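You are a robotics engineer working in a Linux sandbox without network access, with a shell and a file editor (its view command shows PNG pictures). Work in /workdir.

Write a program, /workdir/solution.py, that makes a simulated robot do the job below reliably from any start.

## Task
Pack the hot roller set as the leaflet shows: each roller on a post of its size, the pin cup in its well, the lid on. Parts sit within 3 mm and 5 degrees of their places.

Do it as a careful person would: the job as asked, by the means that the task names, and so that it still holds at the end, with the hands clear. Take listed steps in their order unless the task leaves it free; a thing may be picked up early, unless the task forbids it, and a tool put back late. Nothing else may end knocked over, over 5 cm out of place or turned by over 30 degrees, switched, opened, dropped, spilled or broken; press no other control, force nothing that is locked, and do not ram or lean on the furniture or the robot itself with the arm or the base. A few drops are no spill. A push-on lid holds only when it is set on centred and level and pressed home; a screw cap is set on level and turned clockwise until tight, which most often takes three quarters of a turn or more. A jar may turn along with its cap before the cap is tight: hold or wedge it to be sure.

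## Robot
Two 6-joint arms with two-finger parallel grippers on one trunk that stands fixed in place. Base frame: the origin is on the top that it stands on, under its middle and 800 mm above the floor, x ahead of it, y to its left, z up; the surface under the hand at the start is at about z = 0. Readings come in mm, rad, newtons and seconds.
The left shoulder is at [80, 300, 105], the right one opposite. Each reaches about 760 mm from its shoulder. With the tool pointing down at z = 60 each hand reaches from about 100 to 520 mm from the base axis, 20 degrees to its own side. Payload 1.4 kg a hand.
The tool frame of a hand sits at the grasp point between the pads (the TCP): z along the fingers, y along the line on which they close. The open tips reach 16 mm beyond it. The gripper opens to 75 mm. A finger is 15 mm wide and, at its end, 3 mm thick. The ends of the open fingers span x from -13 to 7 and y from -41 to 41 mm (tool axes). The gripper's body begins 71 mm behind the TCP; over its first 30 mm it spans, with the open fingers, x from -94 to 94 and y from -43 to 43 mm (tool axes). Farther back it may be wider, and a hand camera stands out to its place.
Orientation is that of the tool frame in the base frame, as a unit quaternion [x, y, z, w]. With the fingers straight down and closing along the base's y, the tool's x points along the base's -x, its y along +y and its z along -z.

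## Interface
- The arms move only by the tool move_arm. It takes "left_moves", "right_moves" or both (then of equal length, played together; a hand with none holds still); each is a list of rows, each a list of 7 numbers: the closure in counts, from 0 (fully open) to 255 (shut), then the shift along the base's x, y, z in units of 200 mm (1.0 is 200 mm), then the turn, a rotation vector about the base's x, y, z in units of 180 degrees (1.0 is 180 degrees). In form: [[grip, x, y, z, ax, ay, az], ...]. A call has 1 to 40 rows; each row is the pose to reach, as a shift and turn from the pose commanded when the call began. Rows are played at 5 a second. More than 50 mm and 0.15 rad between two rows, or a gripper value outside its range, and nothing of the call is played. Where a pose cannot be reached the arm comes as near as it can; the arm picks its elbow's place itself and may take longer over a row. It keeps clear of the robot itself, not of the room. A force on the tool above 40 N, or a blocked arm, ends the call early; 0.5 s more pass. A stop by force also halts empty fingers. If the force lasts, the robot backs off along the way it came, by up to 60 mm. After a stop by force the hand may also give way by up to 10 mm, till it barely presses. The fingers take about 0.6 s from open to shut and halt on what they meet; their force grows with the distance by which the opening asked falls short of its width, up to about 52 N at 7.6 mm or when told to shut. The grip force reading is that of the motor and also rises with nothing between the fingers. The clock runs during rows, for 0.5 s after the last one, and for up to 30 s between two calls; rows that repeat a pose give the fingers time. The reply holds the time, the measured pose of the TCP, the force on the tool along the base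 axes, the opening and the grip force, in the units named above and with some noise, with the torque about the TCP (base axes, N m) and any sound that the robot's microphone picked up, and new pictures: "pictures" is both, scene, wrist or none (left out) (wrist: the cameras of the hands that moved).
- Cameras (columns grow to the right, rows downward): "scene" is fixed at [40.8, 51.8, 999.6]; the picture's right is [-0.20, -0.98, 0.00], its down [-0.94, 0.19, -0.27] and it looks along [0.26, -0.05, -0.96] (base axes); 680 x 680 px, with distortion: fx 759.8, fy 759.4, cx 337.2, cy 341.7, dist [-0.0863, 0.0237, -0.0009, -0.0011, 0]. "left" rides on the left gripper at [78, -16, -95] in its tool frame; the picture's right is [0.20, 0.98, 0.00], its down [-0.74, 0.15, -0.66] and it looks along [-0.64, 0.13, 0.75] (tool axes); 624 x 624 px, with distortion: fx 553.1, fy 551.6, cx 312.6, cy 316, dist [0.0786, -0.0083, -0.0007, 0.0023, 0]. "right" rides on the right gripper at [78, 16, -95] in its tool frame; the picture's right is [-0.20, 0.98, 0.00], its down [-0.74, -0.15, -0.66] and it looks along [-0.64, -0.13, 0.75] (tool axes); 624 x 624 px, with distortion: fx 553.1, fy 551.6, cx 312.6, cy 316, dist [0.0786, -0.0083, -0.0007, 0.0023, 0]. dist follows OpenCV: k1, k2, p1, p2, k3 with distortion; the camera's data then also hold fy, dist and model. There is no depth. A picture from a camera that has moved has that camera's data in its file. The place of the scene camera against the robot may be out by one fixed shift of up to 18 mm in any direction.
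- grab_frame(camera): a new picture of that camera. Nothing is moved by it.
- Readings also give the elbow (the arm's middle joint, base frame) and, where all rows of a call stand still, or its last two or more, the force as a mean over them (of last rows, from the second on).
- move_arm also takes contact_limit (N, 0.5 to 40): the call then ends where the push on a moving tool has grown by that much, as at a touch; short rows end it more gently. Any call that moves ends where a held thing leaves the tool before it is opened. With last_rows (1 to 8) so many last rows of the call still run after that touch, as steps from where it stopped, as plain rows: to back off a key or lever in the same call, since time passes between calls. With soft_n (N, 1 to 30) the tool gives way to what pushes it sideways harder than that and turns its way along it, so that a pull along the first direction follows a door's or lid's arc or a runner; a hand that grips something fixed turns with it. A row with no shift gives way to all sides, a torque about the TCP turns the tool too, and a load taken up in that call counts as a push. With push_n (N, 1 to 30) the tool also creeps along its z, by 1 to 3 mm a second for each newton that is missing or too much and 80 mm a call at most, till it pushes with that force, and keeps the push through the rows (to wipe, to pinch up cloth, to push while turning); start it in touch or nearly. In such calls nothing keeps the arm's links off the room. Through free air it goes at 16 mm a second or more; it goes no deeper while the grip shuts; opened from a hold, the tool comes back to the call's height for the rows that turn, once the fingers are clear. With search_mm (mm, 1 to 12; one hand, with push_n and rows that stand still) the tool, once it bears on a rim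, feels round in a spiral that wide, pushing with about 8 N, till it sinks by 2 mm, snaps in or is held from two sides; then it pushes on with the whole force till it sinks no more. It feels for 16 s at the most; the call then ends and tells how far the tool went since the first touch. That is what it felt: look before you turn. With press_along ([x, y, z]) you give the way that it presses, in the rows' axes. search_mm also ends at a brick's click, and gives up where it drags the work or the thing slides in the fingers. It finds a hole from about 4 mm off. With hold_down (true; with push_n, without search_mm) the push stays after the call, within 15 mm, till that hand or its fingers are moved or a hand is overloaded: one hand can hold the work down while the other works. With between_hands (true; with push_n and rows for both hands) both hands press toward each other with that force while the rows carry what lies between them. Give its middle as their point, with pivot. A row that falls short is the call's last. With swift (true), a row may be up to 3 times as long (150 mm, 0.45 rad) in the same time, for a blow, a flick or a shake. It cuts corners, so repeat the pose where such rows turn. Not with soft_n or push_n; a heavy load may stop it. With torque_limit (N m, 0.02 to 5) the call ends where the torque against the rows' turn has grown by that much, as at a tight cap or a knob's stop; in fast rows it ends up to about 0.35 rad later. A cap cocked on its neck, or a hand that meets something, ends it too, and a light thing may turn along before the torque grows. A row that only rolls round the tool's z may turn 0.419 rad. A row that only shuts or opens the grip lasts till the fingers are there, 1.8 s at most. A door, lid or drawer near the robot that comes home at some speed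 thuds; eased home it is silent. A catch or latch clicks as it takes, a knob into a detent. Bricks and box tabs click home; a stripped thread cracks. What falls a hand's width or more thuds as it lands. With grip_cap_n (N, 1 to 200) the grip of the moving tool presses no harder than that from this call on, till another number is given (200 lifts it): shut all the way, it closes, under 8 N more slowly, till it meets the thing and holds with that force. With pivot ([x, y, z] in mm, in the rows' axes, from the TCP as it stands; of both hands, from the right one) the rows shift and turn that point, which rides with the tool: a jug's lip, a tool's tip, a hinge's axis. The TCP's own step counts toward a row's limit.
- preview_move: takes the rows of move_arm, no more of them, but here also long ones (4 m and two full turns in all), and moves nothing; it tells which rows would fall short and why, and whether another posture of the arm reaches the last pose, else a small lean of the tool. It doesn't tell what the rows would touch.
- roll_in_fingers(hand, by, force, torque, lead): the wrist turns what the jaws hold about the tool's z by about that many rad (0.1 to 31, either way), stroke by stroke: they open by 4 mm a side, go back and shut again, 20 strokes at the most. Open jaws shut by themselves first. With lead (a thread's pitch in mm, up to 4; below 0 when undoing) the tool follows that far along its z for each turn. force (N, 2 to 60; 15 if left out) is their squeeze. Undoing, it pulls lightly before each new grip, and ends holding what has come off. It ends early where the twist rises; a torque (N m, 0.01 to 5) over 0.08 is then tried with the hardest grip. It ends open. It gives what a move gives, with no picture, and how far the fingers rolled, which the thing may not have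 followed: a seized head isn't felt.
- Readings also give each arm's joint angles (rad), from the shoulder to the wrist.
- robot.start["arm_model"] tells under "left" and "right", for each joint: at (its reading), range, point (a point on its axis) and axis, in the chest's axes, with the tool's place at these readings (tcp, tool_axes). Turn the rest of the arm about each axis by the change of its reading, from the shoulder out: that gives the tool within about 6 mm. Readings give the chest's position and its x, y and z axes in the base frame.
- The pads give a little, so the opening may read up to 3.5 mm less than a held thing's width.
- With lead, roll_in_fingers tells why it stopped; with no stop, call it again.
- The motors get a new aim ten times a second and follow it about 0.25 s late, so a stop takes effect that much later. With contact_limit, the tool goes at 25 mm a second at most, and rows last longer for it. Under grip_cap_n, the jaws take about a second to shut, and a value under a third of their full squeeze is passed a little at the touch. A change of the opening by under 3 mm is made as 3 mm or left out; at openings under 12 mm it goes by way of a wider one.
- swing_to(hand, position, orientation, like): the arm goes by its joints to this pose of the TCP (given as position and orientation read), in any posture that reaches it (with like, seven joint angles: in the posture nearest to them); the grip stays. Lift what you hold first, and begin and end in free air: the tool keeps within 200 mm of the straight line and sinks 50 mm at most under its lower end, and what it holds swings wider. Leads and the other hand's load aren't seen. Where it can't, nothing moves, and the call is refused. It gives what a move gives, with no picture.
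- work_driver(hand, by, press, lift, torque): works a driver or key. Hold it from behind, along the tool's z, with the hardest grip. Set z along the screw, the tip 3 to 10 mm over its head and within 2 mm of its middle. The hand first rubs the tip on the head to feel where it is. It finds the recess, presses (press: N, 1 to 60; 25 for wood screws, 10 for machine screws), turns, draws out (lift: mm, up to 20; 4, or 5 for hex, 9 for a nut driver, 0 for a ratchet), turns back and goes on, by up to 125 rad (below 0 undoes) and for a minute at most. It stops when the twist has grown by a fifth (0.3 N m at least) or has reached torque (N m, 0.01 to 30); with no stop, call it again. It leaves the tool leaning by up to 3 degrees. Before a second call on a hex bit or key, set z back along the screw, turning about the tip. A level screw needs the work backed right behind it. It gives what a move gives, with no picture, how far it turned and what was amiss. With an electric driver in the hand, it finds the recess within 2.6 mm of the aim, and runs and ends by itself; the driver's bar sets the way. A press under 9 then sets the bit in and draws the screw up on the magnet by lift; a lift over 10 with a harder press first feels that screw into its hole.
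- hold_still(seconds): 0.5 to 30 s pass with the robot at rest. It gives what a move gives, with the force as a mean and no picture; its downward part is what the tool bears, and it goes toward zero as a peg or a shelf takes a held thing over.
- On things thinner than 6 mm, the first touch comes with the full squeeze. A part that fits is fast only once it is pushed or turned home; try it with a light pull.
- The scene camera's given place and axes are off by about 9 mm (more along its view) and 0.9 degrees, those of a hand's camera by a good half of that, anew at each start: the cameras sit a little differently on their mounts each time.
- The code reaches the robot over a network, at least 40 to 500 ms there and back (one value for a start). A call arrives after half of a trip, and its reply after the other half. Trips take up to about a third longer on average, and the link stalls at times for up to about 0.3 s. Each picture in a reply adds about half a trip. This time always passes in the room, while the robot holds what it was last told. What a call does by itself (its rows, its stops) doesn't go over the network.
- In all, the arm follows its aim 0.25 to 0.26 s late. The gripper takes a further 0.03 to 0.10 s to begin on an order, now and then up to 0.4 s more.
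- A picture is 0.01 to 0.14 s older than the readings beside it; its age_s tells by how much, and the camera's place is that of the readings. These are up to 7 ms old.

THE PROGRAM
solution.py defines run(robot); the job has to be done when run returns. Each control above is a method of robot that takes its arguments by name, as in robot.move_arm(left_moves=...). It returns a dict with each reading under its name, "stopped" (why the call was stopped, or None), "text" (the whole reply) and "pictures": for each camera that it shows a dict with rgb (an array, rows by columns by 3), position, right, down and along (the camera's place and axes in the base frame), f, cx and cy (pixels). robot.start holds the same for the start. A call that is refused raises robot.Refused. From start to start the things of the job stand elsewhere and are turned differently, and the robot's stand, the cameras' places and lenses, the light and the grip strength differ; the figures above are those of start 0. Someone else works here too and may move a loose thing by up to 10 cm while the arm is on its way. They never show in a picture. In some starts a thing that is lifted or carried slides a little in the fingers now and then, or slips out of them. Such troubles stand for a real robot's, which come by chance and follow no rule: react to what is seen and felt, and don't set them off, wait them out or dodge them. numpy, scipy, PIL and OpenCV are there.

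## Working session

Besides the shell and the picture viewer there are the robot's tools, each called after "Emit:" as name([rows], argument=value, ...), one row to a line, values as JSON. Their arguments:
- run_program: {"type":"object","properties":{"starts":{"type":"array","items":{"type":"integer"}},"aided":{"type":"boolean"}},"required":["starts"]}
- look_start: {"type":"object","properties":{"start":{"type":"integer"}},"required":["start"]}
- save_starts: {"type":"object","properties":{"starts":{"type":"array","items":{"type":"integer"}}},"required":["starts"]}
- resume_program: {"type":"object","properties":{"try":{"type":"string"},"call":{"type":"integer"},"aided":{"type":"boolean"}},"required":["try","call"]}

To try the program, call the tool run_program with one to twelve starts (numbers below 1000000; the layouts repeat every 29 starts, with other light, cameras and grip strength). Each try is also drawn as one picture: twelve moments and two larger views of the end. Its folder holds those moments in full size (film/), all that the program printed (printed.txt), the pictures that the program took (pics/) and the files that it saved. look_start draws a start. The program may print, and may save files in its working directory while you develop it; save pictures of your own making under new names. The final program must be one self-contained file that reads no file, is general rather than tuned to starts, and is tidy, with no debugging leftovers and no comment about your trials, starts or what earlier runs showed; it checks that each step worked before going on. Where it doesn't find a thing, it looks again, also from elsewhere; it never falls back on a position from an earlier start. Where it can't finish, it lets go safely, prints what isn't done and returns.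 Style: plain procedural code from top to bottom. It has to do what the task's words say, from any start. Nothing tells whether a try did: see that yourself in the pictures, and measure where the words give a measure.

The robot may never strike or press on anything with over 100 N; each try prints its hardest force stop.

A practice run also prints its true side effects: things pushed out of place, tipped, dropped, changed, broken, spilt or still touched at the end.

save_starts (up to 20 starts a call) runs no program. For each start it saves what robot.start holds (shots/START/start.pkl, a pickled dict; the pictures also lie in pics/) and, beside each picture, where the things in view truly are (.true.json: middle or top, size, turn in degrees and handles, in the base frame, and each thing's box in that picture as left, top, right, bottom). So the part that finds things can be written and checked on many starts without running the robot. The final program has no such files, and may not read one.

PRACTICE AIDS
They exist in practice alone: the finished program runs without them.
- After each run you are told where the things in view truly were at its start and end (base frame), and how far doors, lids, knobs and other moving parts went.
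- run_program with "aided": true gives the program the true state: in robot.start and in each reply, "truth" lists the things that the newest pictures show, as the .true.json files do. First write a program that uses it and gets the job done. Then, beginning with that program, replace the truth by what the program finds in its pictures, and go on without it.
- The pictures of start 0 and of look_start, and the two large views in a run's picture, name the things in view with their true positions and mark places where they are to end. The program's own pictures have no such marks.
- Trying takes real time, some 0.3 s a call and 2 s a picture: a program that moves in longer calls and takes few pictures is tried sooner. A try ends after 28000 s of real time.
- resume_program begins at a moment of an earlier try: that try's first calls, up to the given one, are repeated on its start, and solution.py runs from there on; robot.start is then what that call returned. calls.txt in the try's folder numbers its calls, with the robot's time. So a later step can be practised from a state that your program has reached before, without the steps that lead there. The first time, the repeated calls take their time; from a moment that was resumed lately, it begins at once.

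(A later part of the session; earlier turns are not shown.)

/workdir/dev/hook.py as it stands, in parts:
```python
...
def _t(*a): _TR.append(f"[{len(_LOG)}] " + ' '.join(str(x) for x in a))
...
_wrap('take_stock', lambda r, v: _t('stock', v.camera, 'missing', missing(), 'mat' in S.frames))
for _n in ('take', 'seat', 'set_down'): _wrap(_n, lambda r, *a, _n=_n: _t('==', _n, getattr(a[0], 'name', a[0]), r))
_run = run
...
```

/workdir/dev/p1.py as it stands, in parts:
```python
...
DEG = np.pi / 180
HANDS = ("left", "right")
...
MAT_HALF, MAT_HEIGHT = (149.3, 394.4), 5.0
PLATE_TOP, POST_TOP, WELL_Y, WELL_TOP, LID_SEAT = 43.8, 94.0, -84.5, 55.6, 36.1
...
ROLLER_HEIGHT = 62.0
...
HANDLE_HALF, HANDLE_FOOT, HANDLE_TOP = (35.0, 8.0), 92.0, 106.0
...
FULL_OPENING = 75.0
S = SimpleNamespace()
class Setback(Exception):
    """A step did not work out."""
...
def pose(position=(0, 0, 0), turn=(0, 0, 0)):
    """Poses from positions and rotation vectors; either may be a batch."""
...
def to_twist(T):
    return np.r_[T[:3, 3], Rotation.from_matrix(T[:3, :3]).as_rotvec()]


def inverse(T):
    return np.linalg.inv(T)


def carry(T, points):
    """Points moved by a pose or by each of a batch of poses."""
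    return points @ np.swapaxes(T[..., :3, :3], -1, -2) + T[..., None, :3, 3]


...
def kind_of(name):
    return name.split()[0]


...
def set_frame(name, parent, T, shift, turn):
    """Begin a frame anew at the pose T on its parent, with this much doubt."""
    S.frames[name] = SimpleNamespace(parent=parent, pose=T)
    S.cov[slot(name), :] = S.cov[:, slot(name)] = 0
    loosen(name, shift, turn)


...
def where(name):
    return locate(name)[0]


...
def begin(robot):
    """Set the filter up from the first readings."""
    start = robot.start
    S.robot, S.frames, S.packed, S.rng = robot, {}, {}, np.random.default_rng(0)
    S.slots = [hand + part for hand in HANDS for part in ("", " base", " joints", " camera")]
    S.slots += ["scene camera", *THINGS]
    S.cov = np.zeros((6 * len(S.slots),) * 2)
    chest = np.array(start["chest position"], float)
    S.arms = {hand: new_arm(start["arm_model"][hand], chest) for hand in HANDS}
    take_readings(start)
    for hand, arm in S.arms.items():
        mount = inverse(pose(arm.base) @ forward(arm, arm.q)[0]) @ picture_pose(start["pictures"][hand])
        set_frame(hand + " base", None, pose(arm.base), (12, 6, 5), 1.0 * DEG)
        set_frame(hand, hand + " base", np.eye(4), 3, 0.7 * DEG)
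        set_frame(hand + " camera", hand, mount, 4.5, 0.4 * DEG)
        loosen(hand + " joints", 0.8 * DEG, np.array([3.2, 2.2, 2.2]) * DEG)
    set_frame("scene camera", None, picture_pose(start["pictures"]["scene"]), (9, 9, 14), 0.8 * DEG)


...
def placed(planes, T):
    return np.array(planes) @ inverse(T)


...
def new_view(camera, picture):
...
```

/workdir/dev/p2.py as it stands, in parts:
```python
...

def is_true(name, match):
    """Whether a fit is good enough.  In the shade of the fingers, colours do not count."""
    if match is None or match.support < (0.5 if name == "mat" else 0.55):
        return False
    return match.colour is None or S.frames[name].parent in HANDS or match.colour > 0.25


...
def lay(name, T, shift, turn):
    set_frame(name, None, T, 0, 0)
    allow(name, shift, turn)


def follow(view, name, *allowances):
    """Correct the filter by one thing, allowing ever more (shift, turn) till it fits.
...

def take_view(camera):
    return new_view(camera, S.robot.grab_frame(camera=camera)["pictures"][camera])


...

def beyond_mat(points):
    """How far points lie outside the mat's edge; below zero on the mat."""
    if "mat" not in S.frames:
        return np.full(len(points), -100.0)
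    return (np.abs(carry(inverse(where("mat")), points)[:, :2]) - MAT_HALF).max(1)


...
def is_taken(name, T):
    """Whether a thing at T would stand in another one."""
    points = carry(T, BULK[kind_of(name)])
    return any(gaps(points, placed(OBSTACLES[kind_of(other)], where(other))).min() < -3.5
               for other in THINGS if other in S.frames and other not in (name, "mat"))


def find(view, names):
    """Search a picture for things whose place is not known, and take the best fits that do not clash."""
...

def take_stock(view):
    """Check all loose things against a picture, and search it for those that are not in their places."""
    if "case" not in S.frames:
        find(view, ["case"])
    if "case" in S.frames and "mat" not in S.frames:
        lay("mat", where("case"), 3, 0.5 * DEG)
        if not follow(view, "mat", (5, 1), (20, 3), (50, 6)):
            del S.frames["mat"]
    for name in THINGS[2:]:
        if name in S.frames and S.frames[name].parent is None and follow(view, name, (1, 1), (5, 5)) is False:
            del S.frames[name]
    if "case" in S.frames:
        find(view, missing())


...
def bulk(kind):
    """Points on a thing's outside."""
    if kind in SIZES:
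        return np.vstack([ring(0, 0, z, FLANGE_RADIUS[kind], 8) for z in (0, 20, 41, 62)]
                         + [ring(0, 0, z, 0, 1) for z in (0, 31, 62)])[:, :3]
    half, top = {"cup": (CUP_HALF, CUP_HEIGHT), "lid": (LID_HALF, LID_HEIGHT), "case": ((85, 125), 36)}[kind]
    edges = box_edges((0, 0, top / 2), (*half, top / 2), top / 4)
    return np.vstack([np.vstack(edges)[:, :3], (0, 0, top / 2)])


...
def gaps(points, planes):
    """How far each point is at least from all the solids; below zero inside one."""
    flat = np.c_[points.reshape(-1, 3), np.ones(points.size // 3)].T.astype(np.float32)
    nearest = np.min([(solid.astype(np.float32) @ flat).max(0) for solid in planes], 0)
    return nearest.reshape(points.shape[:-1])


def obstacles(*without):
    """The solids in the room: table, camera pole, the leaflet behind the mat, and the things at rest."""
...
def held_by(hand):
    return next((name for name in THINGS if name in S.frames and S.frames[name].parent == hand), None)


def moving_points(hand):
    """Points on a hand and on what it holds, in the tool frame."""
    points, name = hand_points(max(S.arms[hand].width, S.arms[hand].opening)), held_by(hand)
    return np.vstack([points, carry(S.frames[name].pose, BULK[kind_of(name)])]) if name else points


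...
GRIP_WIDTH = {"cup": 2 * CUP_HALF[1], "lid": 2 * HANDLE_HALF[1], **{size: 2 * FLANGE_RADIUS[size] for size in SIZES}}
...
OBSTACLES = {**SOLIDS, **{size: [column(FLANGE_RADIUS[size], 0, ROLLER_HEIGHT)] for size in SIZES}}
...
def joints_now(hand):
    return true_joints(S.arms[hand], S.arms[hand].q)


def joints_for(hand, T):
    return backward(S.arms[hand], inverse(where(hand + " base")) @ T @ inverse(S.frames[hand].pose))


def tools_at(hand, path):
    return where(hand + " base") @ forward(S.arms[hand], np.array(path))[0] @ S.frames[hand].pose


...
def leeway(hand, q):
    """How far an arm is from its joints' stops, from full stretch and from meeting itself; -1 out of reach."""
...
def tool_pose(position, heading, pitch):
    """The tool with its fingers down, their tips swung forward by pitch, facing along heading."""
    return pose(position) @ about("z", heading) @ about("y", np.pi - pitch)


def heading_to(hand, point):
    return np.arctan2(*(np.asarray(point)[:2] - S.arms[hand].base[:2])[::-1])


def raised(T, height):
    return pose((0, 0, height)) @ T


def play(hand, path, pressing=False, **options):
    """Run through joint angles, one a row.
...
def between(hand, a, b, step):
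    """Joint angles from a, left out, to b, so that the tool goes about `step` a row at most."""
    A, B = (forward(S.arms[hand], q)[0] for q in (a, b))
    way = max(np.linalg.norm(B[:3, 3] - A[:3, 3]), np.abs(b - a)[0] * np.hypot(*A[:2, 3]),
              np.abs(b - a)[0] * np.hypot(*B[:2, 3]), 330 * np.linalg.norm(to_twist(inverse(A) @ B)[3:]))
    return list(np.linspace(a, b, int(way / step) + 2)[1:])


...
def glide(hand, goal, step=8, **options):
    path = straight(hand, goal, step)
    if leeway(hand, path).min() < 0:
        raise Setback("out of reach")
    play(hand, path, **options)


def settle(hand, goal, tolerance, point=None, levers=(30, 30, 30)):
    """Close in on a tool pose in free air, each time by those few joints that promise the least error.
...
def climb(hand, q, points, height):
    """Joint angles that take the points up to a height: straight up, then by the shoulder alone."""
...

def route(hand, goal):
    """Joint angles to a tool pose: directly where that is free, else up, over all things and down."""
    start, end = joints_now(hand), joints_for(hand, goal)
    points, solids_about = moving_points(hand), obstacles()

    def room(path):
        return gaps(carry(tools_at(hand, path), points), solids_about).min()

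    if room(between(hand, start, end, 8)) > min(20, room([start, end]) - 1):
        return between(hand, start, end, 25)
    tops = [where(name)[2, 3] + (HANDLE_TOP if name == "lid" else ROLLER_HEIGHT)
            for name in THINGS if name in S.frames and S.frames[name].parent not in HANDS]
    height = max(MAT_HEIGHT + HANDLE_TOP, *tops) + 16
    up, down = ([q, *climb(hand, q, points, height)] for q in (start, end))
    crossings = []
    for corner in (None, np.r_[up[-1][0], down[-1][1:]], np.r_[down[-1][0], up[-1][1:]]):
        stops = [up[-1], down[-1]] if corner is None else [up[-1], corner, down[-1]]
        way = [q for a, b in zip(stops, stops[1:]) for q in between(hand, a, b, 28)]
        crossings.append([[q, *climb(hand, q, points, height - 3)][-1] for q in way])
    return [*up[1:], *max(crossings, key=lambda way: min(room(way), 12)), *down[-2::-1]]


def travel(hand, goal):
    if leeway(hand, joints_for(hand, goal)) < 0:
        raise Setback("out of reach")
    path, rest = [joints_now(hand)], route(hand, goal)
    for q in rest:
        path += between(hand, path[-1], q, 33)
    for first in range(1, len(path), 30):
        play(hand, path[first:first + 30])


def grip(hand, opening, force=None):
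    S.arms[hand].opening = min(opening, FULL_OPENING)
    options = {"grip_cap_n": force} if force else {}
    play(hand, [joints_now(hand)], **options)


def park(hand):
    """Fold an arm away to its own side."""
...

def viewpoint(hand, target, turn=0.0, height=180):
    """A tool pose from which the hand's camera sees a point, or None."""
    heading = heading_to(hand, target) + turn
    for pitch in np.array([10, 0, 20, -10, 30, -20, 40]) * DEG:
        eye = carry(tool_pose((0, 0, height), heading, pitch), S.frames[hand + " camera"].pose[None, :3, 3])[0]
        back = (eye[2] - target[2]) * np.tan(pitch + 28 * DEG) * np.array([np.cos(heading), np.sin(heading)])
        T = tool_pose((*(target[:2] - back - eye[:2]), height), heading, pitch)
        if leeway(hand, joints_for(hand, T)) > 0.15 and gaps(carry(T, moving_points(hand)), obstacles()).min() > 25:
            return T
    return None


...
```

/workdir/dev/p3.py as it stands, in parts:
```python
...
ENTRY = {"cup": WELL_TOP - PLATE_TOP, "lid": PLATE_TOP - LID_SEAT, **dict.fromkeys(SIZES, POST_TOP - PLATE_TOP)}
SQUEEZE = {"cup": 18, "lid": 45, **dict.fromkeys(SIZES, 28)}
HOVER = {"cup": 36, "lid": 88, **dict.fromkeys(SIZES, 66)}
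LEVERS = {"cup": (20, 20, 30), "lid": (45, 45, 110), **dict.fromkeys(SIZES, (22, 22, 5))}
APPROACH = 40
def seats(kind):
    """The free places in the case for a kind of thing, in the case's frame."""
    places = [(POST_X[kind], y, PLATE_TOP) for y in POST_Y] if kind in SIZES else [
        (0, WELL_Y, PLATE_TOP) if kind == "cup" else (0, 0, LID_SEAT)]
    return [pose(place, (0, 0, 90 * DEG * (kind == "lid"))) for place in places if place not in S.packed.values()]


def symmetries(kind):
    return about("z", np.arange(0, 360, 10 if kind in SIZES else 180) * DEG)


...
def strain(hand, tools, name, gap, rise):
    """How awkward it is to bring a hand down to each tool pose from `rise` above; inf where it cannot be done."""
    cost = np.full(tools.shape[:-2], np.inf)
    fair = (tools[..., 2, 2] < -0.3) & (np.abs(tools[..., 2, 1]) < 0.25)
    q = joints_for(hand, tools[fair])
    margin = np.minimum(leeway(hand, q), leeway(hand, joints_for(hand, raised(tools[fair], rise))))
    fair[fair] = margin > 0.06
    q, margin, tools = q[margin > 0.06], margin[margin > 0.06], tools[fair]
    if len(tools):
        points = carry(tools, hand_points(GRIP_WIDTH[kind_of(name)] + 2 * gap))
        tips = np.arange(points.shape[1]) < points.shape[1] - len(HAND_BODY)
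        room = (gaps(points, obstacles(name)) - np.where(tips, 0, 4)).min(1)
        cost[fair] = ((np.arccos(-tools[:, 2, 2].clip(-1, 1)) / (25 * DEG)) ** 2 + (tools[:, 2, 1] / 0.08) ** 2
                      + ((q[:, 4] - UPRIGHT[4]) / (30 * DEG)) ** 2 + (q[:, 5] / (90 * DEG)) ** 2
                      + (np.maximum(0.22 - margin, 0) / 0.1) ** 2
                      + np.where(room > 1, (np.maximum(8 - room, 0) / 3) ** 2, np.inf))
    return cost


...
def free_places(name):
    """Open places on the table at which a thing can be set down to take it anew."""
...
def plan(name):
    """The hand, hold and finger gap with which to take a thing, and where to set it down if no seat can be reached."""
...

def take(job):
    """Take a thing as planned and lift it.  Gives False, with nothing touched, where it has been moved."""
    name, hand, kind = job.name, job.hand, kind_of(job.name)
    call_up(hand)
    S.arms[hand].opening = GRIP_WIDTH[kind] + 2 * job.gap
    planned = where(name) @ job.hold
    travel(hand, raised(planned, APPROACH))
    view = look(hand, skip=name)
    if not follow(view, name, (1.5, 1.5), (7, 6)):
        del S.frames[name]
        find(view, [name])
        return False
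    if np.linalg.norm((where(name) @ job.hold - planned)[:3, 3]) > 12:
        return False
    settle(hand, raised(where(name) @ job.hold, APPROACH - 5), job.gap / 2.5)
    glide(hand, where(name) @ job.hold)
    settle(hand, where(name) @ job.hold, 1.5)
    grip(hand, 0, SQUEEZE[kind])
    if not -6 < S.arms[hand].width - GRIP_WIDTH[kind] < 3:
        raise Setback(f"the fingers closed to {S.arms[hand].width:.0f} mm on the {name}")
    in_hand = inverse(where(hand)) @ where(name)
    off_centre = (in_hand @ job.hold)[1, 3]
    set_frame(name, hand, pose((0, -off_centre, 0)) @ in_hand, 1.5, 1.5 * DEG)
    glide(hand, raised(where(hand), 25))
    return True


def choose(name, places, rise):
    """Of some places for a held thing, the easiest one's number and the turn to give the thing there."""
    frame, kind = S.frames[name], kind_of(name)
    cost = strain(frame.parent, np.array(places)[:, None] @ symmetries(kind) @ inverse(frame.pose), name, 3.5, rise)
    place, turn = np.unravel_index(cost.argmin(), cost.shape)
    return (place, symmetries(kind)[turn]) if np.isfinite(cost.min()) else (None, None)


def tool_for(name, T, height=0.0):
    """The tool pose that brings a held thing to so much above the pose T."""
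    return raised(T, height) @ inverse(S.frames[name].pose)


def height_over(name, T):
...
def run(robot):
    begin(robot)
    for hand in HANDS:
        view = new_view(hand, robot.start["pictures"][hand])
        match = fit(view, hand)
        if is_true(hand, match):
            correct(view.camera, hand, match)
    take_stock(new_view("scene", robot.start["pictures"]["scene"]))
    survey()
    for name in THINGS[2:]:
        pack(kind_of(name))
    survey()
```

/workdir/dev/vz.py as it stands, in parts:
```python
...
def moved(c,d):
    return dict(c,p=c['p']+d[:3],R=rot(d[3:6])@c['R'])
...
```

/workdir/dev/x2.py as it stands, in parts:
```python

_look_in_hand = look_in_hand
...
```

```bash
cd /workdir/dev; python3 - <<'E'
s=open('p1.py').read()
s=s.replace('mount, 4.5, 0.4 * DEG)','mount, (3.5, 3.5, 7), 0.4 * DEG)')
open('p1.py','w').write(s)
s=open('p2.py').read()
s=s.replace('''    if match is None or match.support < (0.5 if name == "mat" else 0.55):
        return False
    return match.colour is None or S.frames[name].parent in HANDS or match.colour > 0.25
''','''    if match is None or match.weakest < 0.38 or match.support < LEAST_SUPPORT.get(name, 0.55):
        return False
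    return match.colour is None or name in HANDS or S.frames[name].parent in HANDS or match.colour > 0.25
''')
s=s.replace('''def is_true(''','''LEAST_SUPPORT = {"mat": 0.5, **dict.fromkeys(HANDS, 0.68)}


def is_true(''')
a=s.index('def take_view('); b=s.index('def beyond_mat(')
s=s[:a]+'''def see_fingers(view, hand):
    """Learn how a hand's camera sits on its mount, from the fingers in its picture."""
    arm = S.arms[hand]
    arm.fingers_seen = arm.fingers_seen or bool(follow(view, hand))


def look(camera, skip=None):
    """Take a picture and set its camera by the things at rest.  Notes what it shows of each."""
    view = new_view(camera, S.robot.grab_frame(camera=camera)["pictures"][camera])
    if camera in HANDS and not held_by(camera):
        see_fingers(view, camera)
    view.shows = {name: follow(view, name) for name in THINGS
                  if name != skip and name in S.frames and S.frames[name].parent not in HANDS}
    return view


'''+s[b:]
s=s.replace('''    return any(gaps(points, placed(OBSTACLES[kind_of(other)], where(other))).min() < -3.5
               for other in THINGS if other in S.frames and other not in (name, "mat"))''','''    return any(gaps(points, placed(OBSTACLES[kind_of(other)], where(other))).min() < -3.5
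               for other in THINGS if other in S.frames and other not in (name, "mat")
               and S.frames[other].parent != name)''')
s=s.replace('''    return np.vstack([np.vstack(edges)[:, :3], (0, 0, top / 2)])''','''    return np.vstack(edges)[:, :3]''')
a=s.index('def route('); b=s.index('def travel(')
s=s[:a]+'''def safe_height():
    """A height above everything on the table."""
    tops = [where(name)[2, 3] + (HANDLE_TOP if name == "lid" else ROLLER_HEIGHT)
            for name in THINGS if name in S.frames and S.frames[name].parent not in HANDS]
    return max([MAT_HEIGHT + HANDLE_TOP, *tops]) + 16


def route(hand, goal):
    """Joint angles to a tool pose: directly where that is free, else up, over all things and down."""
    start, end = joints_now(hand), joints_for(hand, goal)
    points, solids_about, height = moving_points(hand), obstacles(), safe_height()

    def room(path):
        return gaps(carry(tools_at(hand, path), points), solids_about).min()

    direct = between(hand, start, end, 8)
    if room(direct) > min(20, max(room([start, end]) - 1, 3)) and leeway(hand, np.array(direct)).min() > 0:
        return between(hand, start, end, 25)
    up, down = ([q, *climb(hand, q, points, height)] for q in (start, end))
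    crossings = []
    for corner in (None, np.r_[up[-1][0], down[-1][1:]], np.r_[down[-1][0], up[-1][1:]]):
        stops = [up[-1], down[-1]] if corner is None else [up[-1], corner, down[-1]]
        way = [q for a, b in zip(stops, stops[1:]) for q in between(hand, a, b, 28)]
        crossings.append([[q, *climb(hand, q, points, height - 3)][-1] for q in way])
    return [*up[1:], *max(crossings, key=lambda way: min(room(way), 12)), *down[-2::-1]]


'''+s[b:]
s=s.replace('''    options = {"grip_cap_n": force} if force else {}
    play(hand, [joints_now(hand)], **options)''','''    options = {"grip_cap_n": force} if force else {}
    play(hand, [joints_now(hand)] * (5 if force else 1), **options)''')
a=s.index('def viewpoint(')
s=s[:a]+'''def viewpoint(hand, target, turn=0.0):
    """A tool pose from which the hand's camera sees a point, or None."""
    heading = heading_to(hand, target) + turn
    points, solids_about = moving_points(hand), obstacles()
    for pitch in np.array([10, 0, 20, -10, 30, -20, 40]) * DEG:
        for height in (190, 160):
            eye = carry(tool_pose((0, 0, height), heading, pitch), S.frames[hand + " camera"].pose[None, :3, 3])[0]
            back = (eye[2] - target[2]) * np.tan(pitch + 26 * DEG) * np.array([np.cos(heading), np.sin(heading)])
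            T = tool_pose((*(target[:2] - back - eye[:2]), height), heading, pitch)
            if leeway(hand, joints_for(hand, T)) > 0.14 and gaps(carry(T, points), solids_about).min() > 25:
                return T
    return None


def calibrate(hand):
    """Learn an arm's errors by looking at the case from three postures that differ much."""
    arm, case = S.arms[hand], where("case")
    views = [viewpoint(hand, carry(case, np.array([[0, y, PLATE_TOP]]))[0], turn * DEG)
             for y in (0, 80, -80) for turn in (0, 35, -35)]
    views, visited, seen = [T for T in views if T is not None], [], 0
    while views and seen < 3:
        apart = [min((np.linalg.norm(joints_for(hand, T) - q) for q in visited), default=0) for T in views]
        travel(hand, views.pop(int(np.argmax(apart))))
        visited.append(joints_now(hand))
        seen += bool(look(hand).shows["case"])
    if not (seen and arm.fingers_seen):
        raise Setback(f"the {hand} hand's camera does not find the case and the fingers")
    arm.calibrated = True
'''
open('p2.py','w').write(s)

s=open('p3.py').read()
s=s.replace('"lid": 88,','"lid": 45,')
s=s.replace('''                      + np.where(room > 1, (np.maximum(8 - room, 0) / 3) ** 2, np.inf))
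''','''                      + np.where(room > 1, (np.maximum(8 - room, 0) / 3) ** 2, np.inf)
                      + sum(10 * (np.abs(q - tried).max(1) < 0.2) for tried in S.arms[hand].barred))
''')
a=s.index('def take(job)')
s=s[:a]+'''def take(job):
    """Take a thing as planned and lift it.  Nothing is touched where it turns out to have been moved."""
    name, hand, kind = job.name, job.hand, kind_of(job.name)
    S.arms[hand].opening = min(GRIP_WIDTH[kind] + 2 * job.gap, FULL_OPENING)
    planned = where(name) @ job.hold
    travel(hand, raised(planned, APPROACH))
    view = look(hand, skip=name)
    if not follow(view, name, (1.5, 1.5), (7, 6)):
        del S.frames[name]
        return find(view, [name])
    goal = where(name) @ job.hold
    if np.linalg.norm((goal - planned)[:3, 3]) > 12:
        return None
    S.arms[hand].barred.append(joints_for(hand, goal))
    settle(hand, raised(goal, APPROACH - 5), job.gap / 3.5)
    glide(hand, goal)
    if (where(hand) - goal)[2, 3] > 6:
        raise Setback(f"the fingers do not get down beside the {name}")
    settle(hand, goal, 1.5)
    grip(hand, 0, SQUEEZE[kind])
    if not -6 < S.arms[hand].width - GRIP_WIDTH[kind] < 4:
        raise Setback(f"the fingers closed to {S.arms[hand].width:.0f} mm on the {name}")
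    S.arms[hand].barred.pop()
    in_hand = inverse(where(hand)) @ where(name)
    off_centre = (in_hand @ job.hold)[1, 3]
    set_frame(name, hand, pose((0, -off_centre, 0)) @ in_hand, 1.5, 1.5 * DEG)
    return glide(hand, raised(where(hand), 25))


def choose(name, places, rise):
    """Of some places for a held thing, the easiest one's number and the turn to give the thing there."""
    frame, kind = S.frames[name], kind_of(name)
    cost = strain(frame.parent, np.array(places)[:, None] @ symmetries(kind) @ inverse(frame.pose), name, 3.5, rise)
    place, turn = np.unravel_index(cost.argmin(), cost.shape)
    return (place, symmetries(kind)[turn]) if np.isfinite(cost.min()) else (None, None)


def tool_for(name, T, height=0.0):
    """The tool pose that brings a held thing to so much above the pose T."""
    return raised(T, height) @ inverse(S.frames[name].pose)


def height_over(name, T):
    return (inverse(T) @ where(name))[2, 3]


def look_in_hand(name):
    view = look(S.frames[name].parent)
    if not follow(view, name, (1, 1), (4, 5), (9, 14)):
        raise Setback(f"the {name} is not seen in the fingers")
    return view


def withdraw(hand):
    path = climb(hand, joints_now(hand), np.zeros((1, 3)), where(hand)[2, 3] + APPROACH)
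    play(hand, [q for a, b in zip([joints_now(hand), *path], path) for q in between(hand, a, b, 9)])


def let_go(name, parent):
    """Open the fingers a little, and leave the thing on its new parent."""
    hand, T = S.frames[name].parent, where(name)
    set_frame(name, parent, inverse(where(parent)) @ T, 1.0, 1 * DEG)
    grip(hand, GRIP_WIDTH[kind_of(name)] + 7)
    withdraw(hand)


def set_down(name, places):
    """Stand a held thing on the table."""
    hand = S.frames[name].parent
    place, turn = choose(name, places, 25) if places else (None, None)
    if place is None:
        raise Setback(f"no place to set the {name} down")
    T = places[place] @ turn
    travel(hand, tool_for(name, T, 25))
    look_in_hand(name)
    glide(hand, tool_for(name, T, 6))
    glide(hand, tool_for(name, T, -1.5), 3, pressing=True)
    let_go(name, None)
    lay(name, T, 3, 3 * DEG)


def dip(name, home, depth):
    """Lower a held thing towards its home, through the first millimetres by the shoulder alone."""
    hand, entry = S.frames[name].parent, ENTRY[kind_of(name)]
    q, height, shoulder = joints_now(hand), height_over(name, home), 0.01 * np.eye(6)[1]
    sink = height - (inverse(home) @ tools_at(hand, q + shoulder) @ S.frames[name].pose)[2, 3]
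    path = np.linspace(q, q + shoulder * (height - entry + 3) / sink, 4)[1:]
    deep = joints_for(hand, tool_for(name, home, entry - depth))
    play(hand, [*path, *between(hand, path[-1], deep, 3)], pressing=True)


def seat(name):
    """Bring a held thing home in the case.  Gives False where it cannot get there as it is held."""
    hand, kind = S.frames[name].parent, kind_of(name)
    free, entry = seats(kind), ENTRY[kind]
    place, turn = choose(name, [where("case") @ T for T in free], HOVER[kind])
    if place is None:
        return False

    def home():
        return where("case") @ free[place] @ turn

    if kind == "lid":
        q = joints_for(hand, tool_for(name, home(), HOVER[kind]))
        travel(hand, tools_at(hand, [q, *climb(hand, q, moving_points(hand), safe_height())][-1]))
        look_in_hand(name)
    travel(hand, tool_for(name, home(), HOVER[kind]))
    look_in_hand(name)
    for _ in range(4):
        glide(hand, tool_for(name, home(), entry + 5))
        look_in_hand(name)
        settle(hand, tool_for(name, home(), entry + 3), 0.8, raised(home(), entry)[:3, 3], LEVERS[kind])
        dip(name, home(), 10)
        if height_over(name, home()) < entry - 5:
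            break
    else:
        raise Setback(f"the {name} does not go in")
    glide(hand, tool_for(name, home(), -2), 6, pressing=True)
    let_go(name, "case")
    view = look(hand, skip=name)
    seen = follow(view, name, (1, 1), (4, 3))
    miss = to_twist(inverse(home()) @ where(name))
    if not seen or np.linalg.norm(miss[:3]) > 3 or np.linalg.norm(miss[3:5]) > 4 * DEG:
        raise Setback(f"the {name} does not sit right")
    S.packed[name] = tuple(free[place][:3, 3])
    return True


def survey():
    for hand in HANDS:
        park(hand)
    take_stock(new_view("scene", S.robot.grab_frame(camera="scene")["pictures"]["scene"]))


def pack(kind):
    """Pack one thing of a kind."""
    for _ in range(6):
        loose = [name for name in THINGS if kind_of(name) == kind and name not in S.packed]
        if any(name not in S.frames for name in loose):
            survey()
        job = max((plan(name) for name in loose if name in S.frames), key=lambda job: job.cost)
        park(other(job.hand))
        if not S.arms[job.hand].calibrated:
            calibrate(job.hand)
            continue
        take(job)
        if held_by(job.hand):
            if job.stop_at is not None:
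                set_down(job.name, [job.stop_at])
            elif seat(job.name):
                return
            else:
                set_down(job.name, free_places(job.name))


def run(robot):
    begin(robot)
    for hand in HANDS:
        see_fingers(new_view(hand, robot.start["pictures"][hand]), hand)
    take_stock(new_view("scene", robot.start["pictures"]["scene"]))
    survey()
    for name in THINGS[2:]:
        pack(kind_of(name))
    survey()
'''
open('p3.py','w').write(s)
s=open('x2.py').read()
a=s.index("        view = new_view"); b=s.index("    take_stock")
s=s[:a]+'        see_fingers(new_view(hand, robot.start["pictures"][hand]), hand)\n'+s[b:]
open('x2.py','w').write(s)
s=open('hook.py').read()
s=s.replace("""lambda r, *a, _n=_n: _t('==', _n, getattr(a[0], 'name', a[0]), r))""","""lambda r, *a, _n=_n: _t('==', _n, getattr(a[0], 'name', a[0]), r, [held_by(h) for h in HANDS]))""")
open('hook.py','w').write(s)
E
./mk.sh x2.py; python3 t7.py $(seq 0 28) | cut -c1-260
```

```text
0 -100 4s lL20/1.3 lL25/2.0 lR10/1.0 mL15/1.7 mR15/1.6 mR15/0.9 sL15/1.5 sL20/1.6 sL25/2.4 cR5/3.2 lR20/2.2
1 -150 3s lL20/1.8 lR25/2.4 lR10/0.7 mL20/2.3 mR10/2.3 mR10/0.7 sR20/1.4 sR15/1.0 sR15/1.0 cR0/0.5 lR20/3.0
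2 -150 3s lL20/1.8 lR25/2.4 lR10/0.7 mL20/2.3 mR10/0.9 mR10/0.7 sR20/1.4 sR15/1.0 sR15/1.0 cR-5/1.5 lR20/3.0
3 -150 3s lL20/1.9 lR25/2.4 lR10/0.7 mL20/2.3 mR10/0.9 sR20/1.3 sR15/0.9 sR15/1.0 cR5/2.8 lR20/3.0
4 -150 3s lL20/1.9 lR25/2.4 lR10/0.7 mL20/2.3 mR10/0.9 mR10/0.7 sR20/1.4 sR15/1.0 sR15/1.0 cR0/1.5 lR20/3.0
5 0 3s lL15/0.8 lL15/0.7 lL20/1.3 mL10/1.0 mL15/0.9 mL20/1.6 sL10/0.9 sL10/1.0 sL15/1.0 cR5/1.7 lR20/2.0
6 -50 3s lL15/0.7 lL20/1.3 lR15/1.2 mL15/1.3 mL15/1.4 mR15/1.2 sL10/1.5 sL15/1.0 sL20/1.6 cR0/1.3 lR20/1.9
7 -150 3s lL20/1.8 lR25/2.4 lR10/0.7 mL20/2.3 mR10/0.9 mR10/0.7 sR20/1.4 sR15/1.0 sR15/1.0 cR5/2.8 lR20/3.0
8 -150 3s lL20/1.8 lR25/2.4 lR10/0.7 mL20/2.3 mR10/0.9 mR10/0.7 sR25/2.5 sR20/1.5 sR15/1.1 cR0/0.7 lR20/3.0
9 -50 3s lL15/0.7 lL20/1.3 lR15/1.2 mL15/1.4 mL15/1.4 mR20/1.9 sL10/1.5 sL15/1.0 sL20/1.6 cR5/3.3 lR20/1.9
10 50 3s lL10/0.5 lL15/0.7 lL15/0.7 mL10/0.7 mL15/0.8 mL15/0.9 sL10/0.8 sL10/0.8 sL15/1.0 cR5/1.4 lR25/2.5
11 -150 3s lL20/1.8 lR25/2.4 lR10/0.7 mL20/2.3 mR10/0.9 mR10/0.7 sR20/1.4 sR15/1.0 sR15/1.0 cR5/2.8 lR20/3.0
12 -150 3s lL20/1.8 lR25/2.4 lR10/0.7 mL20/2.3 mR10/0.9 mR10/0.7 sR20/1.4 sR15/1.0 sR15/1.0 cR5/2.8 lR20/3.0
13 0 3s lL15/0.8 lL15/0.7 lL20/1.3 mL10/1.0 mL15/0.9 mL20/1.6 sL10/0.9 sL10/1.0 sL15/1.0 cR5/3.3 lR20/2.0
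14 -150 3s lL20/1.8 lR25/2.4 lR10/0.7 mL20/2.3 mR10/0.9 mR10/0.7 sR20/1.4 sR15/1.0 sR15/1.0 cR0/0.5 lR20/3.0
15 -150 3s lL20/1.8 lR25/2.4 lR10/0.7 mL20/2.3 mR10/0.9 mR10/0.7 sR20/1.4 sR15/1.0 sR15/1.0 cR0/0.6 lR20/3.0
16 -50 3s lL15/0.7 lL20/1.3 lR15/1.2 mL15/1.3 mL15/1.4 mR15/1.2 sL10/1.5 sL15/1.0 sL20/1.6 cR5/3.3 lR20/1.9
17 -150 4s lL20/1.9 lR25/2.4 lR10/0.7 mL20/2.3 mR10/0.9 mR10/0.7 sR20/1.4 sR15/1.0 sR15/1.0 cR25/3.9 lR20/3.0
18 -161 3s lR25/2.0 lR25/2.0 lR10/0.4 mL20/2.6 mR10/0.8 mR10/0.6 sR20/1.3 sR15/1.0 sR15/1.0 cR10/1.6 lR20/3.3
19 50 4s lL10/0.5 lL15/0.7 lL15/0.7 mL10/1.1 mL15/0.8 mL15/0.9 sL10/0.8 sL10/0.8 sL15/1.0 cR5/2.3 lR25/2.5
20 -150 4s lL20/1.9 lR25/2.4 lR10/0.7 mL20/2.3 mR10/0.9 mR10/0.7 sR20/1.4 sR15/1.0 sR15/1.0 cR5/2.8 lR20/3.0
21 -150 3s lL20/1.9 lR25/2.4 lR10/0.7 mL20/2.3 mR10/0.9 mR10/0.7 sR20/1.4 sR15/1.0 sR15/1.0 cR5/2.8 lR20/3.0
22 -100 3s lL20/1.3 lL25/2.0 lR10/1.0 mL15/1.7 mR15/1.2 mR15/0.8 sL15/1.5 sL20/1.6 sL25/2.4 cR5/3.2 lR20/2.2
23 50 3s lL10/0.5 lL15/0.7 lL15/0.7 mL10/0.7 mL15/0.8 mL15/0.9 sL10/0.8 sL10/0.8 sL15/1.0 cR5/1.4 lR25/2.5
24 50 3s lL10/0.5 lL15/0.7 lL15/0.7 mL10/0.7 mL15/0.8 mL15/0.9 sL10/0.8 sL10/0.8 sL10/1.0 cR5/3.7 lR25/2.5
25 -150 3s lL20/1.8 lR25/2.4 lR10/0.7 mL20/2.3 mR10/0.9 mR10/0.7 sR20/1.4 sR15/1.0 sR15/1.0 cR0/0.5 lR20/3.0
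26 0 3s lL15/0.8 lL15/0.7 lL20/1.3 mL10/1.0 mL15/0.9 mL20/1.6 sL10/0.9 sL10/1.0 sL15/1.0 cR5/1.3 lR20/2.0
27 -150 3s lL20/1.9 lR25/2.4 lR10/0.7 mL20/2.3 mR10/0.9 mR10/0.7 sR20/1.4 sR15/1.0 sR15/1.0 cR0/1.1 lR20/3.0
28 50 3s lL10/0.5 lL15/0.7 lL15/0.7 mL10/0.7 mL15/0.8 mL15/0.9 sL10/0.8 sL10/0.8 sL15/1.0 cR15/3.1 lR25/2.5
```

Emit:
run_program(starts=[0,4,27,10])

```text
start 0: the program ran to its end; ended at 131 s after 54 calls; force stops 0; side effects: none; picture: runs/010_start0/film.png
truly, at the start (base frame, mm): roller case middle [303.0, -100.0, 52.0], turned -90.0 degrees; large hair roller middle [223.0, 90.0, 36.0], turned -90.0 degrees; large hair roller middle [303.0, 230.0, 36.0], turned -90.0 degrees; large hair roller middle [383.0, 160.0, 36.0], turned -90.0 degrees; medium hair roller middle [223.0, 160.0, 36.0], turned -90.0 degrees; medium hair roller middle [303.0, 90.0, 36.0], turned -90.0 degrees; medium hair roller middle [383.0, 230.0, 36.0], turned -90.0 degrees; small hair roller middle [223.0, 230.0, 36.0], turned -90.0 degrees; small hair roller middle [383.0, 90.0, 36.0], turned -90.0 degrees; small hair roller middle [303.0, 160.0, 36.0], turned -90.0 degrees; pin cup middle [181.0, -30.0, 25.0], turned -180.0 degrees; clear roller lid middle [303.0, -365.0, 58.0], turned -180.0 degrees; grey work mat middle [303.0, -100.0, 3.0], turned -90.0 degrees; roller leaflet middle [567.0, -100.0, 133.0], turned -90.0 degrees
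truly, at the end (base frame, mm): roller case middle [303.0, -100.0, 52.0], turned -90.0 degrees; large hair roller middle [223.0, 90.0, 36.0], turned -90.0 degrees; large hair roller middle [303.0, 230.0, 36.0], turned -90.0 degrees; large hair roller middle [383.0, 160.0, 36.0], turned -90.0 degrees; medium hair roller middle [223.0, 160.0, 36.0], turned -90.0 degrees; medium hair roller middle [303.0, 90.0, 36.0], turned -90.0 degrees; medium hair roller middle [383.0, 230.0, 36.0], turned -90.0 degrees; small hair roller middle [223.0, 230.0, 36.0], turned -90.0 degrees; small hair roller middle [383.0, 90.0, 36.0], turned -90.0 degrees; small hair roller middle [303.0, 160.0, 36.0], turned -90.0 degrees; pin cup middle [304.0, -183.0, 69.0], turned 90.0 degrees; clear roller lid middle [304.0, -100.0, 94.0], turned -90.0 degrees; grey work mat middle [303.0, -100.0, 3.0], turned -90.0 degrees; roller leaflet middle [567.0, -100.0, 133.0], turned -90.0 degrees
calls 54 pics 19 packed 2 setbacks 0

start 4: the program ran to its end; ended at 121 s after 59 calls; force stops 0; side effects: none; picture: runs/010_start4/film.png
truly, at the start (base frame, mm): roller case middle [303.0, -150.0, 52.0], turned -90.0 degrees; large hair roller middle [223.0, 40.0, 36.0], turned -90.0 degrees; large hair roller middle [303.0, 180.0, 36.0], turned -90.0 degrees; large hair roller middle [383.0, 110.0, 36.0], turned -90.0 degrees; medium hair roller middle [223.0, 110.0, 36.0], turned -90.0 degrees; medium hair roller middle [303.0, 40.0, 36.0], turned -90.0 degrees; medium hair roller middle [383.0, 180.0, 36.0], turned -90.0 degrees; small hair roller middle [223.0, 180.0, 36.0], turned -90.0 degrees; small hair roller middle [383.0, 40.0, 36.0], turned -90.0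 degrees; small hair roller middle [303.0, 110.0, 36.0], turned -90.0 degrees; pin cup middle [104.0, -63.0, 20.0], turned -116.0 degrees; clear roller lid middle [303.0, -415.0, 58.0], turned -180.0 degrees; grey work mat middle [303.0, -150.0, 3.0], turned -90.0 degrees; roller leaflet middle [567.0, -150.0, 133.0], turned -90.0 degrees
truly, at the end (base frame, mm): roller case middle [303.0, -150.0, 52.0], turned -90.0 degrees; large hair roller middle [223.0, 40.0, 36.0], turned -90.0 degrees; large hair roller middle [303.0, 180.0, 36.0], turned -90.0 degrees; large hair roller middle [383.0, 110.0, 36.0], turned -90.0 degrees; medium hair roller middle [223.0, 110.0, 36.0], turned -90.0 degrees; medium hair roller middle [303.0, 40.0, 36.0], turned -90.0 degrees; medium hair roller middle [383.0, 180.0, 36.0], turned -90.0 degrees; small hair roller middle [223.0, 180.0, 36.0], turned -90.0 degrees; small hair roller middle [383.0, 40.0, 36.0], turned -90.0 degrees; small hair roller middle [303.0, 110.0, 36.0], turned -90.0 degrees; clear roller lid middle [304.0, -150.0, 94.0], turned -90.0 degrees; grey work mat middle [303.0, -150.0, 3.0], turned -90.0 degrees; roller leaflet middle [567.0, -150.0, 133.0], turned -90.0 degrees
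calls 59 pics 19 packed 2 setbacks 0

start 27: the program ran to its end; ended at 57 s after 21 calls; force stops 0; side effects: none; picture: runs/010_start27/film.png
truly, at the start (base frame, mm): roller case middle [303.0, -150.0, 52.0], turned -90.0 degrees; large hair roller middle [223.0, 40.0, 36.0], turned -90.0 degrees; large hair roller middle [303.0, 180.0, 36.0], turned -90.0 degrees; large hair roller middle [383.0, 110.0, 36.0], turned -90.0 degrees; medium hair roller middle [108.0, -87.0, 31.0], turned 29.0 degrees; medium hair roller middle [303.0, 40.0, 36.0], turned -90.0 degrees; medium hair roller middle [383.0, 180.0, 36.0], turned -90.0 degrees; small hair roller middle [223.0, 180.0, 36.0], turned -90.0 degrees; small hair roller middle [383.0, 40.0, 36.0], turned -90.0 degrees; small hair roller middle [303.0, 110.0, 36.0], turned -90.0 degrees; pin cup middle [119.0, 75.0, 23.0], turned 76.0 degrees; clear roller lid middle [303.0, -415.0, 58.0], turned 180.0 degrees; grey work mat middle [303.0, -150.0, 3.0], turned -90.0 degrees; roller leaflet middle [567.0, -150.0, 133.0], turned -90.0 degrees
truly, at the end (base frame, mm): roller case middle [303.0, -150.0, 52.0], turned -90.0 degrees; large hair roller middle [223.0, 40.0, 36.0], turned -90.0 degrees; large hair roller middle [303.0, 180.0, 36.0], turned -90.0 degrees; large hair roller middle [383.0, 110.0, 36.0], turned -90.0 degrees; medium hair roller middle [108.0, -87.0, 31.0], turned 29.0 degrees; medium hair roller middle [303.0, 40.0, 36.0], turned -90.0 degrees; medium hair roller middle [383.0, 180.0, 36.0], turned -90.0 degrees; small hair roller middle [223.0, 180.0, 36.0], turned -90.0 degrees; small hair roller middle [383.0, 40.0, 36.0], turned -90.0 degrees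; small hair roller middle [303.0, 110.0, 36.0], turned -90.0 degrees; pin cup middle [119.0, 75.0, 23.0], turned 76.0 degrees; clear roller lid middle [303.0, -415.0, 58.0], turned 180.0 degrees; grey work mat middle [303.0, -150.0, 3.0], turned -90.0 degrees; roller leaflet middle [567.0, -150.0, 133.0], turned -90.0 degrees
gers")
<run_path>.Setback: the right hand's camera does not find the case and the fingers

calls 21 pics 10 packed 0 setbacks 0

start 10: the program ran to its end; ended at 37 s after 10 calls; force stops 0; side effects: none; picture: runs/010_start10/film.png
truly, at the start (base frame, mm): roller case middle [303.0, 50.0, 52.0], turned -90.0 degrees; large hair roller middle [223.0, 240.0, 36.0], turned -90.0 degrees; large hair roller middle [303.0, 380.0, 36.0], turned -90.0 degrees; large hair roller middle [383.0, 310.0, 36.0], turned -90.0 degrees; medium hair roller middle [223.0, 310.0, 36.0], turned -90.0 degrees; medium hair roller middle [303.0, 240.0, 36.0], turned -90.0 degrees; medium hair roller middle [383.0, 380.0, 36.0], turned -90.0 degrees; small hair roller middle [223.0, 380.0, 36.0], turned -90.0 degrees; small hair roller middle [383.0, 240.0, 36.0], turned -90.0 degrees; small hair roller middle [303.0, 310.0, 36.0], turned -90.0 degrees; pin cup middle [52.0, 133.0, 20.0], turned -172.0 degrees; clear roller lid middle [303.0, -215.0, 58.0], turned -180.0 degrees; grey work mat middle [303.0, 50.0, 3.0], turned -90.0 degrees; roller leaflet middle [567.0, 50.0, 133.0], turned -90.0 degrees; first bench drawer middle [108.0, 397.0, -127.0], slid to 0.0 (shut 0.0, open 340.0); second bench drawer middle [108.0, -108.0, -127.0], slid to 0.0 (shut 0.0, open 340.0)
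truly, at the end (base frame, mm): roller case middle [303.0, 50.0, 52.0], turned -90.0 degrees; large hair roller middle [223.0, 240.0, 36.0], turned -90.0 degrees; large hair roller middle [303.0, 380.0, 36.0], turned -90.0 degrees; large hair roller middle [383.0, 310.0, 36.0], turned -90.0 degrees; medium hair roller middle [223.0, 310.0, 36.0], turned -90.0 degrees; medium hair roller middle [303.0, 240.0, 36.0], turned -90.0 degrees; medium hair roller middle [383.0, 380.0, 36.0], turned -90.0 degrees; small hair roller middle [223.0, 380.0, 36.0], turned -90.0 degrees; small hair roller middle [383.0, 240.0, 36.0], turned -90.0 degrees; small hair roller middle [303.0, 310.0, 36.0], turned -90.0 degrees; pin cup middle [52.0, 133.0, 20.0], turned -172.0 degrees; clear roller lid middle [303.0, -215.0, 58.0], turned -180.0 degrees; grey work mat middle [303.0, 50.0, 3.0], turned -90.0 degrees; second bench drawer middle [108.0, -108.0, -127.0], slid to 0.0 (shut 0.0, open 340.0); first bench drawer middle [108.0, 397.0, -127.0], slid to 0.0 (shut 0.0, open 340.0); green t-shirt middle [-48.0, 788.0, 48.0], its own corners (two of the hem, then the upper outer ends) [[-44.0, 672.0, 19.0], [-68.0, 803.0, 7.0], [77.0, 696.0, 8.0], [-110.0, 715.0, 7.0]], the middle of its top edge [-19.0, 917.0, 10.0], 13% lying open
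truly, parts that move: first bench drawer slides from 0 (shut) to 340 (open) mm: 0 at the start, 0 to 0 on the way, 0 at the end; second bench drawer slides from 0 (shut) to 340 (open) mm: 0 at the start, 0 to 0 on the way, 0 at the end
lution.py", line 924, in play
    raise Setback(trouble)
<run_path>.Setback: out of reach

calls 10 pics 4 packed 0 setbacks 1
```

```bash
cd /workdir; f() { grep -v "^ \|Traceback\|run_path" runs/$1/trace.txt | cut -c1-170; }; f 010_start0 | sed -n '/plan lid/,$p'; f 010_start10 | sed -n '4,$p'; f 010_start27 | grep -v travel
```

```text
[24] plan lid [ 303.5 -366.8    5. ] right cost 2.5 gap 9 pitch 20 None
[25] travel right [ 303.9 -366.3  145.5] err [ 0.1  0.5  0.7  0.4 -0.1  0.2] F[-0.4  1.8  1.1] w33.5 t68.0
[26] look right ok  BAD 
[26] follow lid True ld:122/.75/.66/.3 None [ 304.6 -366.2    4.8   -0.2    0.1   -0.2]
[26]   settle err [-1.2 -0.3  5.8 -0.4  0.2 -0. ] sag [-0.  -0.  -0.1  0.1 -0.1 -0.1] F[-0.4  1.8  1.1] w33.5 t68.0
[27]   glide  [ 304.7 -365.8  105.3] err [-0.9 -0.4 -0.2  0.2  0.3 -0. ] F[0.2 0.1 0.3] w33.5 t71.1
[27]   settle err [-0.9 -0.4 -0.2 -0.2  0.3 -0. ] sag [-0.  -0.  -0.1  0.  -0.2 -0.1] F[0.2 0.1 0.3] w33.5 t71.1
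[28] grip (0, 45) F[0.4 0.6 0.6] w17.8 t73.3
[29]   glide  [ 303.8 -366.1  130.1] err [-4.5  1.1 -4.2 -0.3  1.1  0.1] F[-2.3  0.5 -4.1] w17.8 t75.3
[29] == take lid None [None, 'lid']
[30] travel right [ 289.8 -111.8  246.4] err [-3.4 -2.8 -4.9 -1.3  1.1  0.7] F[-1.4 -1.7 -4.9] w17.8 t81.6
[31] look scene ok ce mt l1 l2 l3 m1 m2 m3 s1 s2 s3 BAD 
[32] look right ok  BAD 
[32] follow lid True ld:92/.58/.52/.7 right [ 32.6   0.2  95.1 -19.3  -0.2   0.6]
[33] travel right [ 303.  -102.   186.6] err [-0.3 -0.8 -3.  -0.5  0.4 -0. ] F[-1.9 -0.5 -4. ] w17.8 t85.0
[34] look scene ok ce mt l1 l2 l3 m1 m2 m3 s1 s2 s3 BAD 
[35] look right ok  BAD 
[35] follow lid True ld:93/.64/.58/.6 right [ 32.1  -0.   95.6 -19.2  -0.4   0.8]
[36]   glide  [ 302.5 -102.3  154.5] err [-0.4  0.3 -3.1 -0.5  0.4  0. ] F[ 3.1  0.7 -0.6] w17.8 t88.9
[37] look scene ok ce mt l1 l2 l3 m1 m2 m3 s1 s2 s3 BAD 
[38] look right ok s2 BAD 
[38] follow lid True ld:91/.64/.60/.6 right [ 31.6  -0.3  96.2 -19.1  -0.2   0.8]
[40]   settle err [-0.2 -0.5  0.   0.2  0.3  0. ] sag [-0.1 -0.4 -0.5 -0.4 -0.2 -0.1] F[ 0.6  0.3 -3.3] w17.8 t93.5
[41]   DIP [ 1.3 -0.6 -1.5  0.1 -0.2  0.2] F[ 3.1  0.6 -0.7] w17.8 t95.9
[42]   glide PRESS [ 302.3 -102.7  140.2] err [ 0.8  1.   0.5 -0.1 -0.2 -0.2] F[ 1.2  0.3 -0.7] w17.8 t97.3
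[43] grip (23.0,) F[ 0.1 -0.6 -1.5] w22.8 t98.6
[45] look right ok mt l2 m1 m3 s1 s2 BAD 
[45] follow lid True ld:121/.73/.69/.9 case [ 0.7  1.5 34.3  0.5  0.5 90. ]
[45] == seat lid True [None, None]
[47] travel right [ 192.  -488.4  195. ] err [ 1.5 -1.2  3.1 -0.2 -0.8 -0.1] F[-0.2  0.1  0.6] w22.8 t111.1
[48] stock scene camera missing [] True
[49] travel left [300.  60. 190.] err [-1.1  1.2 -3.   0.3  0.2 -0.2] F[-0.3  2.6 -1.3] w75.0 t117.9
[51] travel right [ 250. -190.  210.] err [-0.1 -1.7  2.   0.7  0.2 -0.2] F[0.  0.1 1.1] w22.8 t126.6
[52] look right ok l1 m1 s2 ld BAD 
[53] travel right [ 190. -160.  230.] err [-1.3 -0.4  0.2 -0.5 -0.5 -0.2] F[ 0.2 -0.7 -2.7] w22.8 t130.1
[54] look right ok mt l1 l2 l3 m1 m3 s1 s2 ld BAD 
[54] packed 2 cpu 17 {'case': [303.3, -101.0, 4.9, 0.1, 0.0, 0.0], 'cup': [303.2, -184.7, 50.8, -0.7, -0.4, -0.0], 'lid': [304.1, -100.4, 40.0, 0.3, 0.4, 90.1]}
[3] stock scene camera missing ['lid'] True
[3] plan cup [ 37.3 143.   -0. ] right cost 1.8 gap 9 pitch 5 None
[4] travel right [246.5 -27.3 190. ] err [-0.3  0.1 -2.3 -0.2  0.4  0.3] F[0.6 0.8 1.1] w74.9 t24.6
[5] look right ok ce mt l1 l3 m2 m3 s3 BAD 
[6] travel right [320.7  -6.3 190. ] err [-0.3  1.2 -1.7  0.   0.2 -0.1] F[0.1 0.  0. ] w74.9 t28.5
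[7] look right ok ce mt l1 l2 l3 m1 m2 m3 s1 s2 s3 BAD 
[8] travel right [234.1 101.2 160. ] err [-0.2 -1.   0.6 -0.2  0.5 -0. ] F[-0.7 -0.5  0. ] w74.9 t33.6
[9] look right ok ce mt l3 m3 s3 BAD 
[9] plan cup [ 35.6 137.   -0. ] right cost 1.0 gap 9 pitch 5 None
[10] TEXT right hand out of reach, approached as far as the arm can: row 13 (row 13: the arm would meet the other arm; short by 10.0 mm and 0.052 rad)
[10] SETBACK in travel out of reach

[10] packed 0 cpu 12 {'case': [288.7, 57.2, 5.2, -0.1, 0.1, 0.7], 'cup': [35.6, 137.0, -0.0, 0.2, -0.1, 98.8]}
[0] stock scene camera missing ['lid'] True
[3] stock scene camera missing [] True
[3] plan cup [122.6  75.1  -0.8] right cost 1.8 gap 9 pitch 0 None
[5] look right ok  BAD ce:433/.09/.07/.8 mt:67/.39/.12/-1.0
[7] look right ok  BAD ce:458/.06/.05/.9 mt:68/.18/.08/-1.0 m2:51/.21/.10/.4 s3:81/.32/.20/.6
[9] look right ok  BAD ce:392/.08/.06/.8 mt:141/.07/.04/-1.0 l1:62/.28/.21/.5 l2:104/.29/.21/.6 m2:141/.20/.17/.6 s1:105/.27/.25/.7 s3:108/.32/.23/.8
[11] look right ok  BAD ce:389/.12/.10/.6 mt:135/.41/.20/-1.0 ld:32/.54/.50/.0
[13] look right ok  BAD ce:272/.08/.06/.8 mt:64/.18/.04/-1.0 ld:69/.05/.03/.0
[15] look right ok  BAD ce:316/.06/.04/1.0 mt:103/.24/.07/-1.0 l1:98/.20/.18/.4 m2:100/.21/.14/.6 s1:64/.34/.21/.7 s3:141/.37/.35/.8
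[17] look right ok  BAD ce:451/.11/.08/.8 mt:152/.28/.09/-1.0 l1:37/.46/.37/.8 l2:145/.41/.36/.8 s3:126/.42/.38/.9
[19] look right ok  BAD ce:326/.13/.11/.8 mt:87/.30/.07/-1.0
[21] look right ok  BAD ce:398/.06/.02/.9 mt:57/.34/.07/-1.0 ld:55/.16/.14/-1.0

[21] packed 0 cpu 16 {'case': [305.5, -150.2, 5.0, 0.1, 0.0, -0.2], 'cup': [122.6, 75.1, -0.8, -4.9, 4.2, 165.6], 'lid': [303.0, -415.2, 5.0, 0.4, 0.3, -0.1]}
```

```bash
cd /workdir/dev; cat > sh.py <<'E'
import sys,glob,numpy as np
from PIL import Image, ImageDraw
fs=[f for a in sys.argv[3:] for f in sorted(glob.glob('/workdir/runs/'+a))]; cols,size=int(sys.argv[1]),int(sys.argv[2])
out=Image.new('RGB',(cols*size,-(-len(fs)//cols)*size)); d=ImageDraw.Draw(out)
for i,f in enumerate(fs):
    out.paste(Image.open(f).convert('RGB').resize((size,size),Image.LANCZOS),(i%cols*size,i//cols*size)); d.text((i%cols*size+3,i//cols*size+3),f.split('/')[3]+' '+f.split('/')[-1],fill='red')
out.save('/tmp/a.png'); print(len(fs))
E
python3 sh.py 5 340 '010_start27/pics/*right.png' '010_start27/pics/*scene.png'; ls ../runs/010_start0/pics/*.png | xargs -n1 basename | tr '\n' ' '
```

```text
12
000_left.png 000_right.png 000_scene.png 004_scene.png 007_right.png 009_right.png 012_right.png 015_right.png 022_right.png 024_right.png 032_right.png 034_right.png 041_scene.png 042_right.png 044_scene.png 045_right.png 047_scene.png 048_right.png 056_right.png 061_scene.png 067_right.png 069_right.png 
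```

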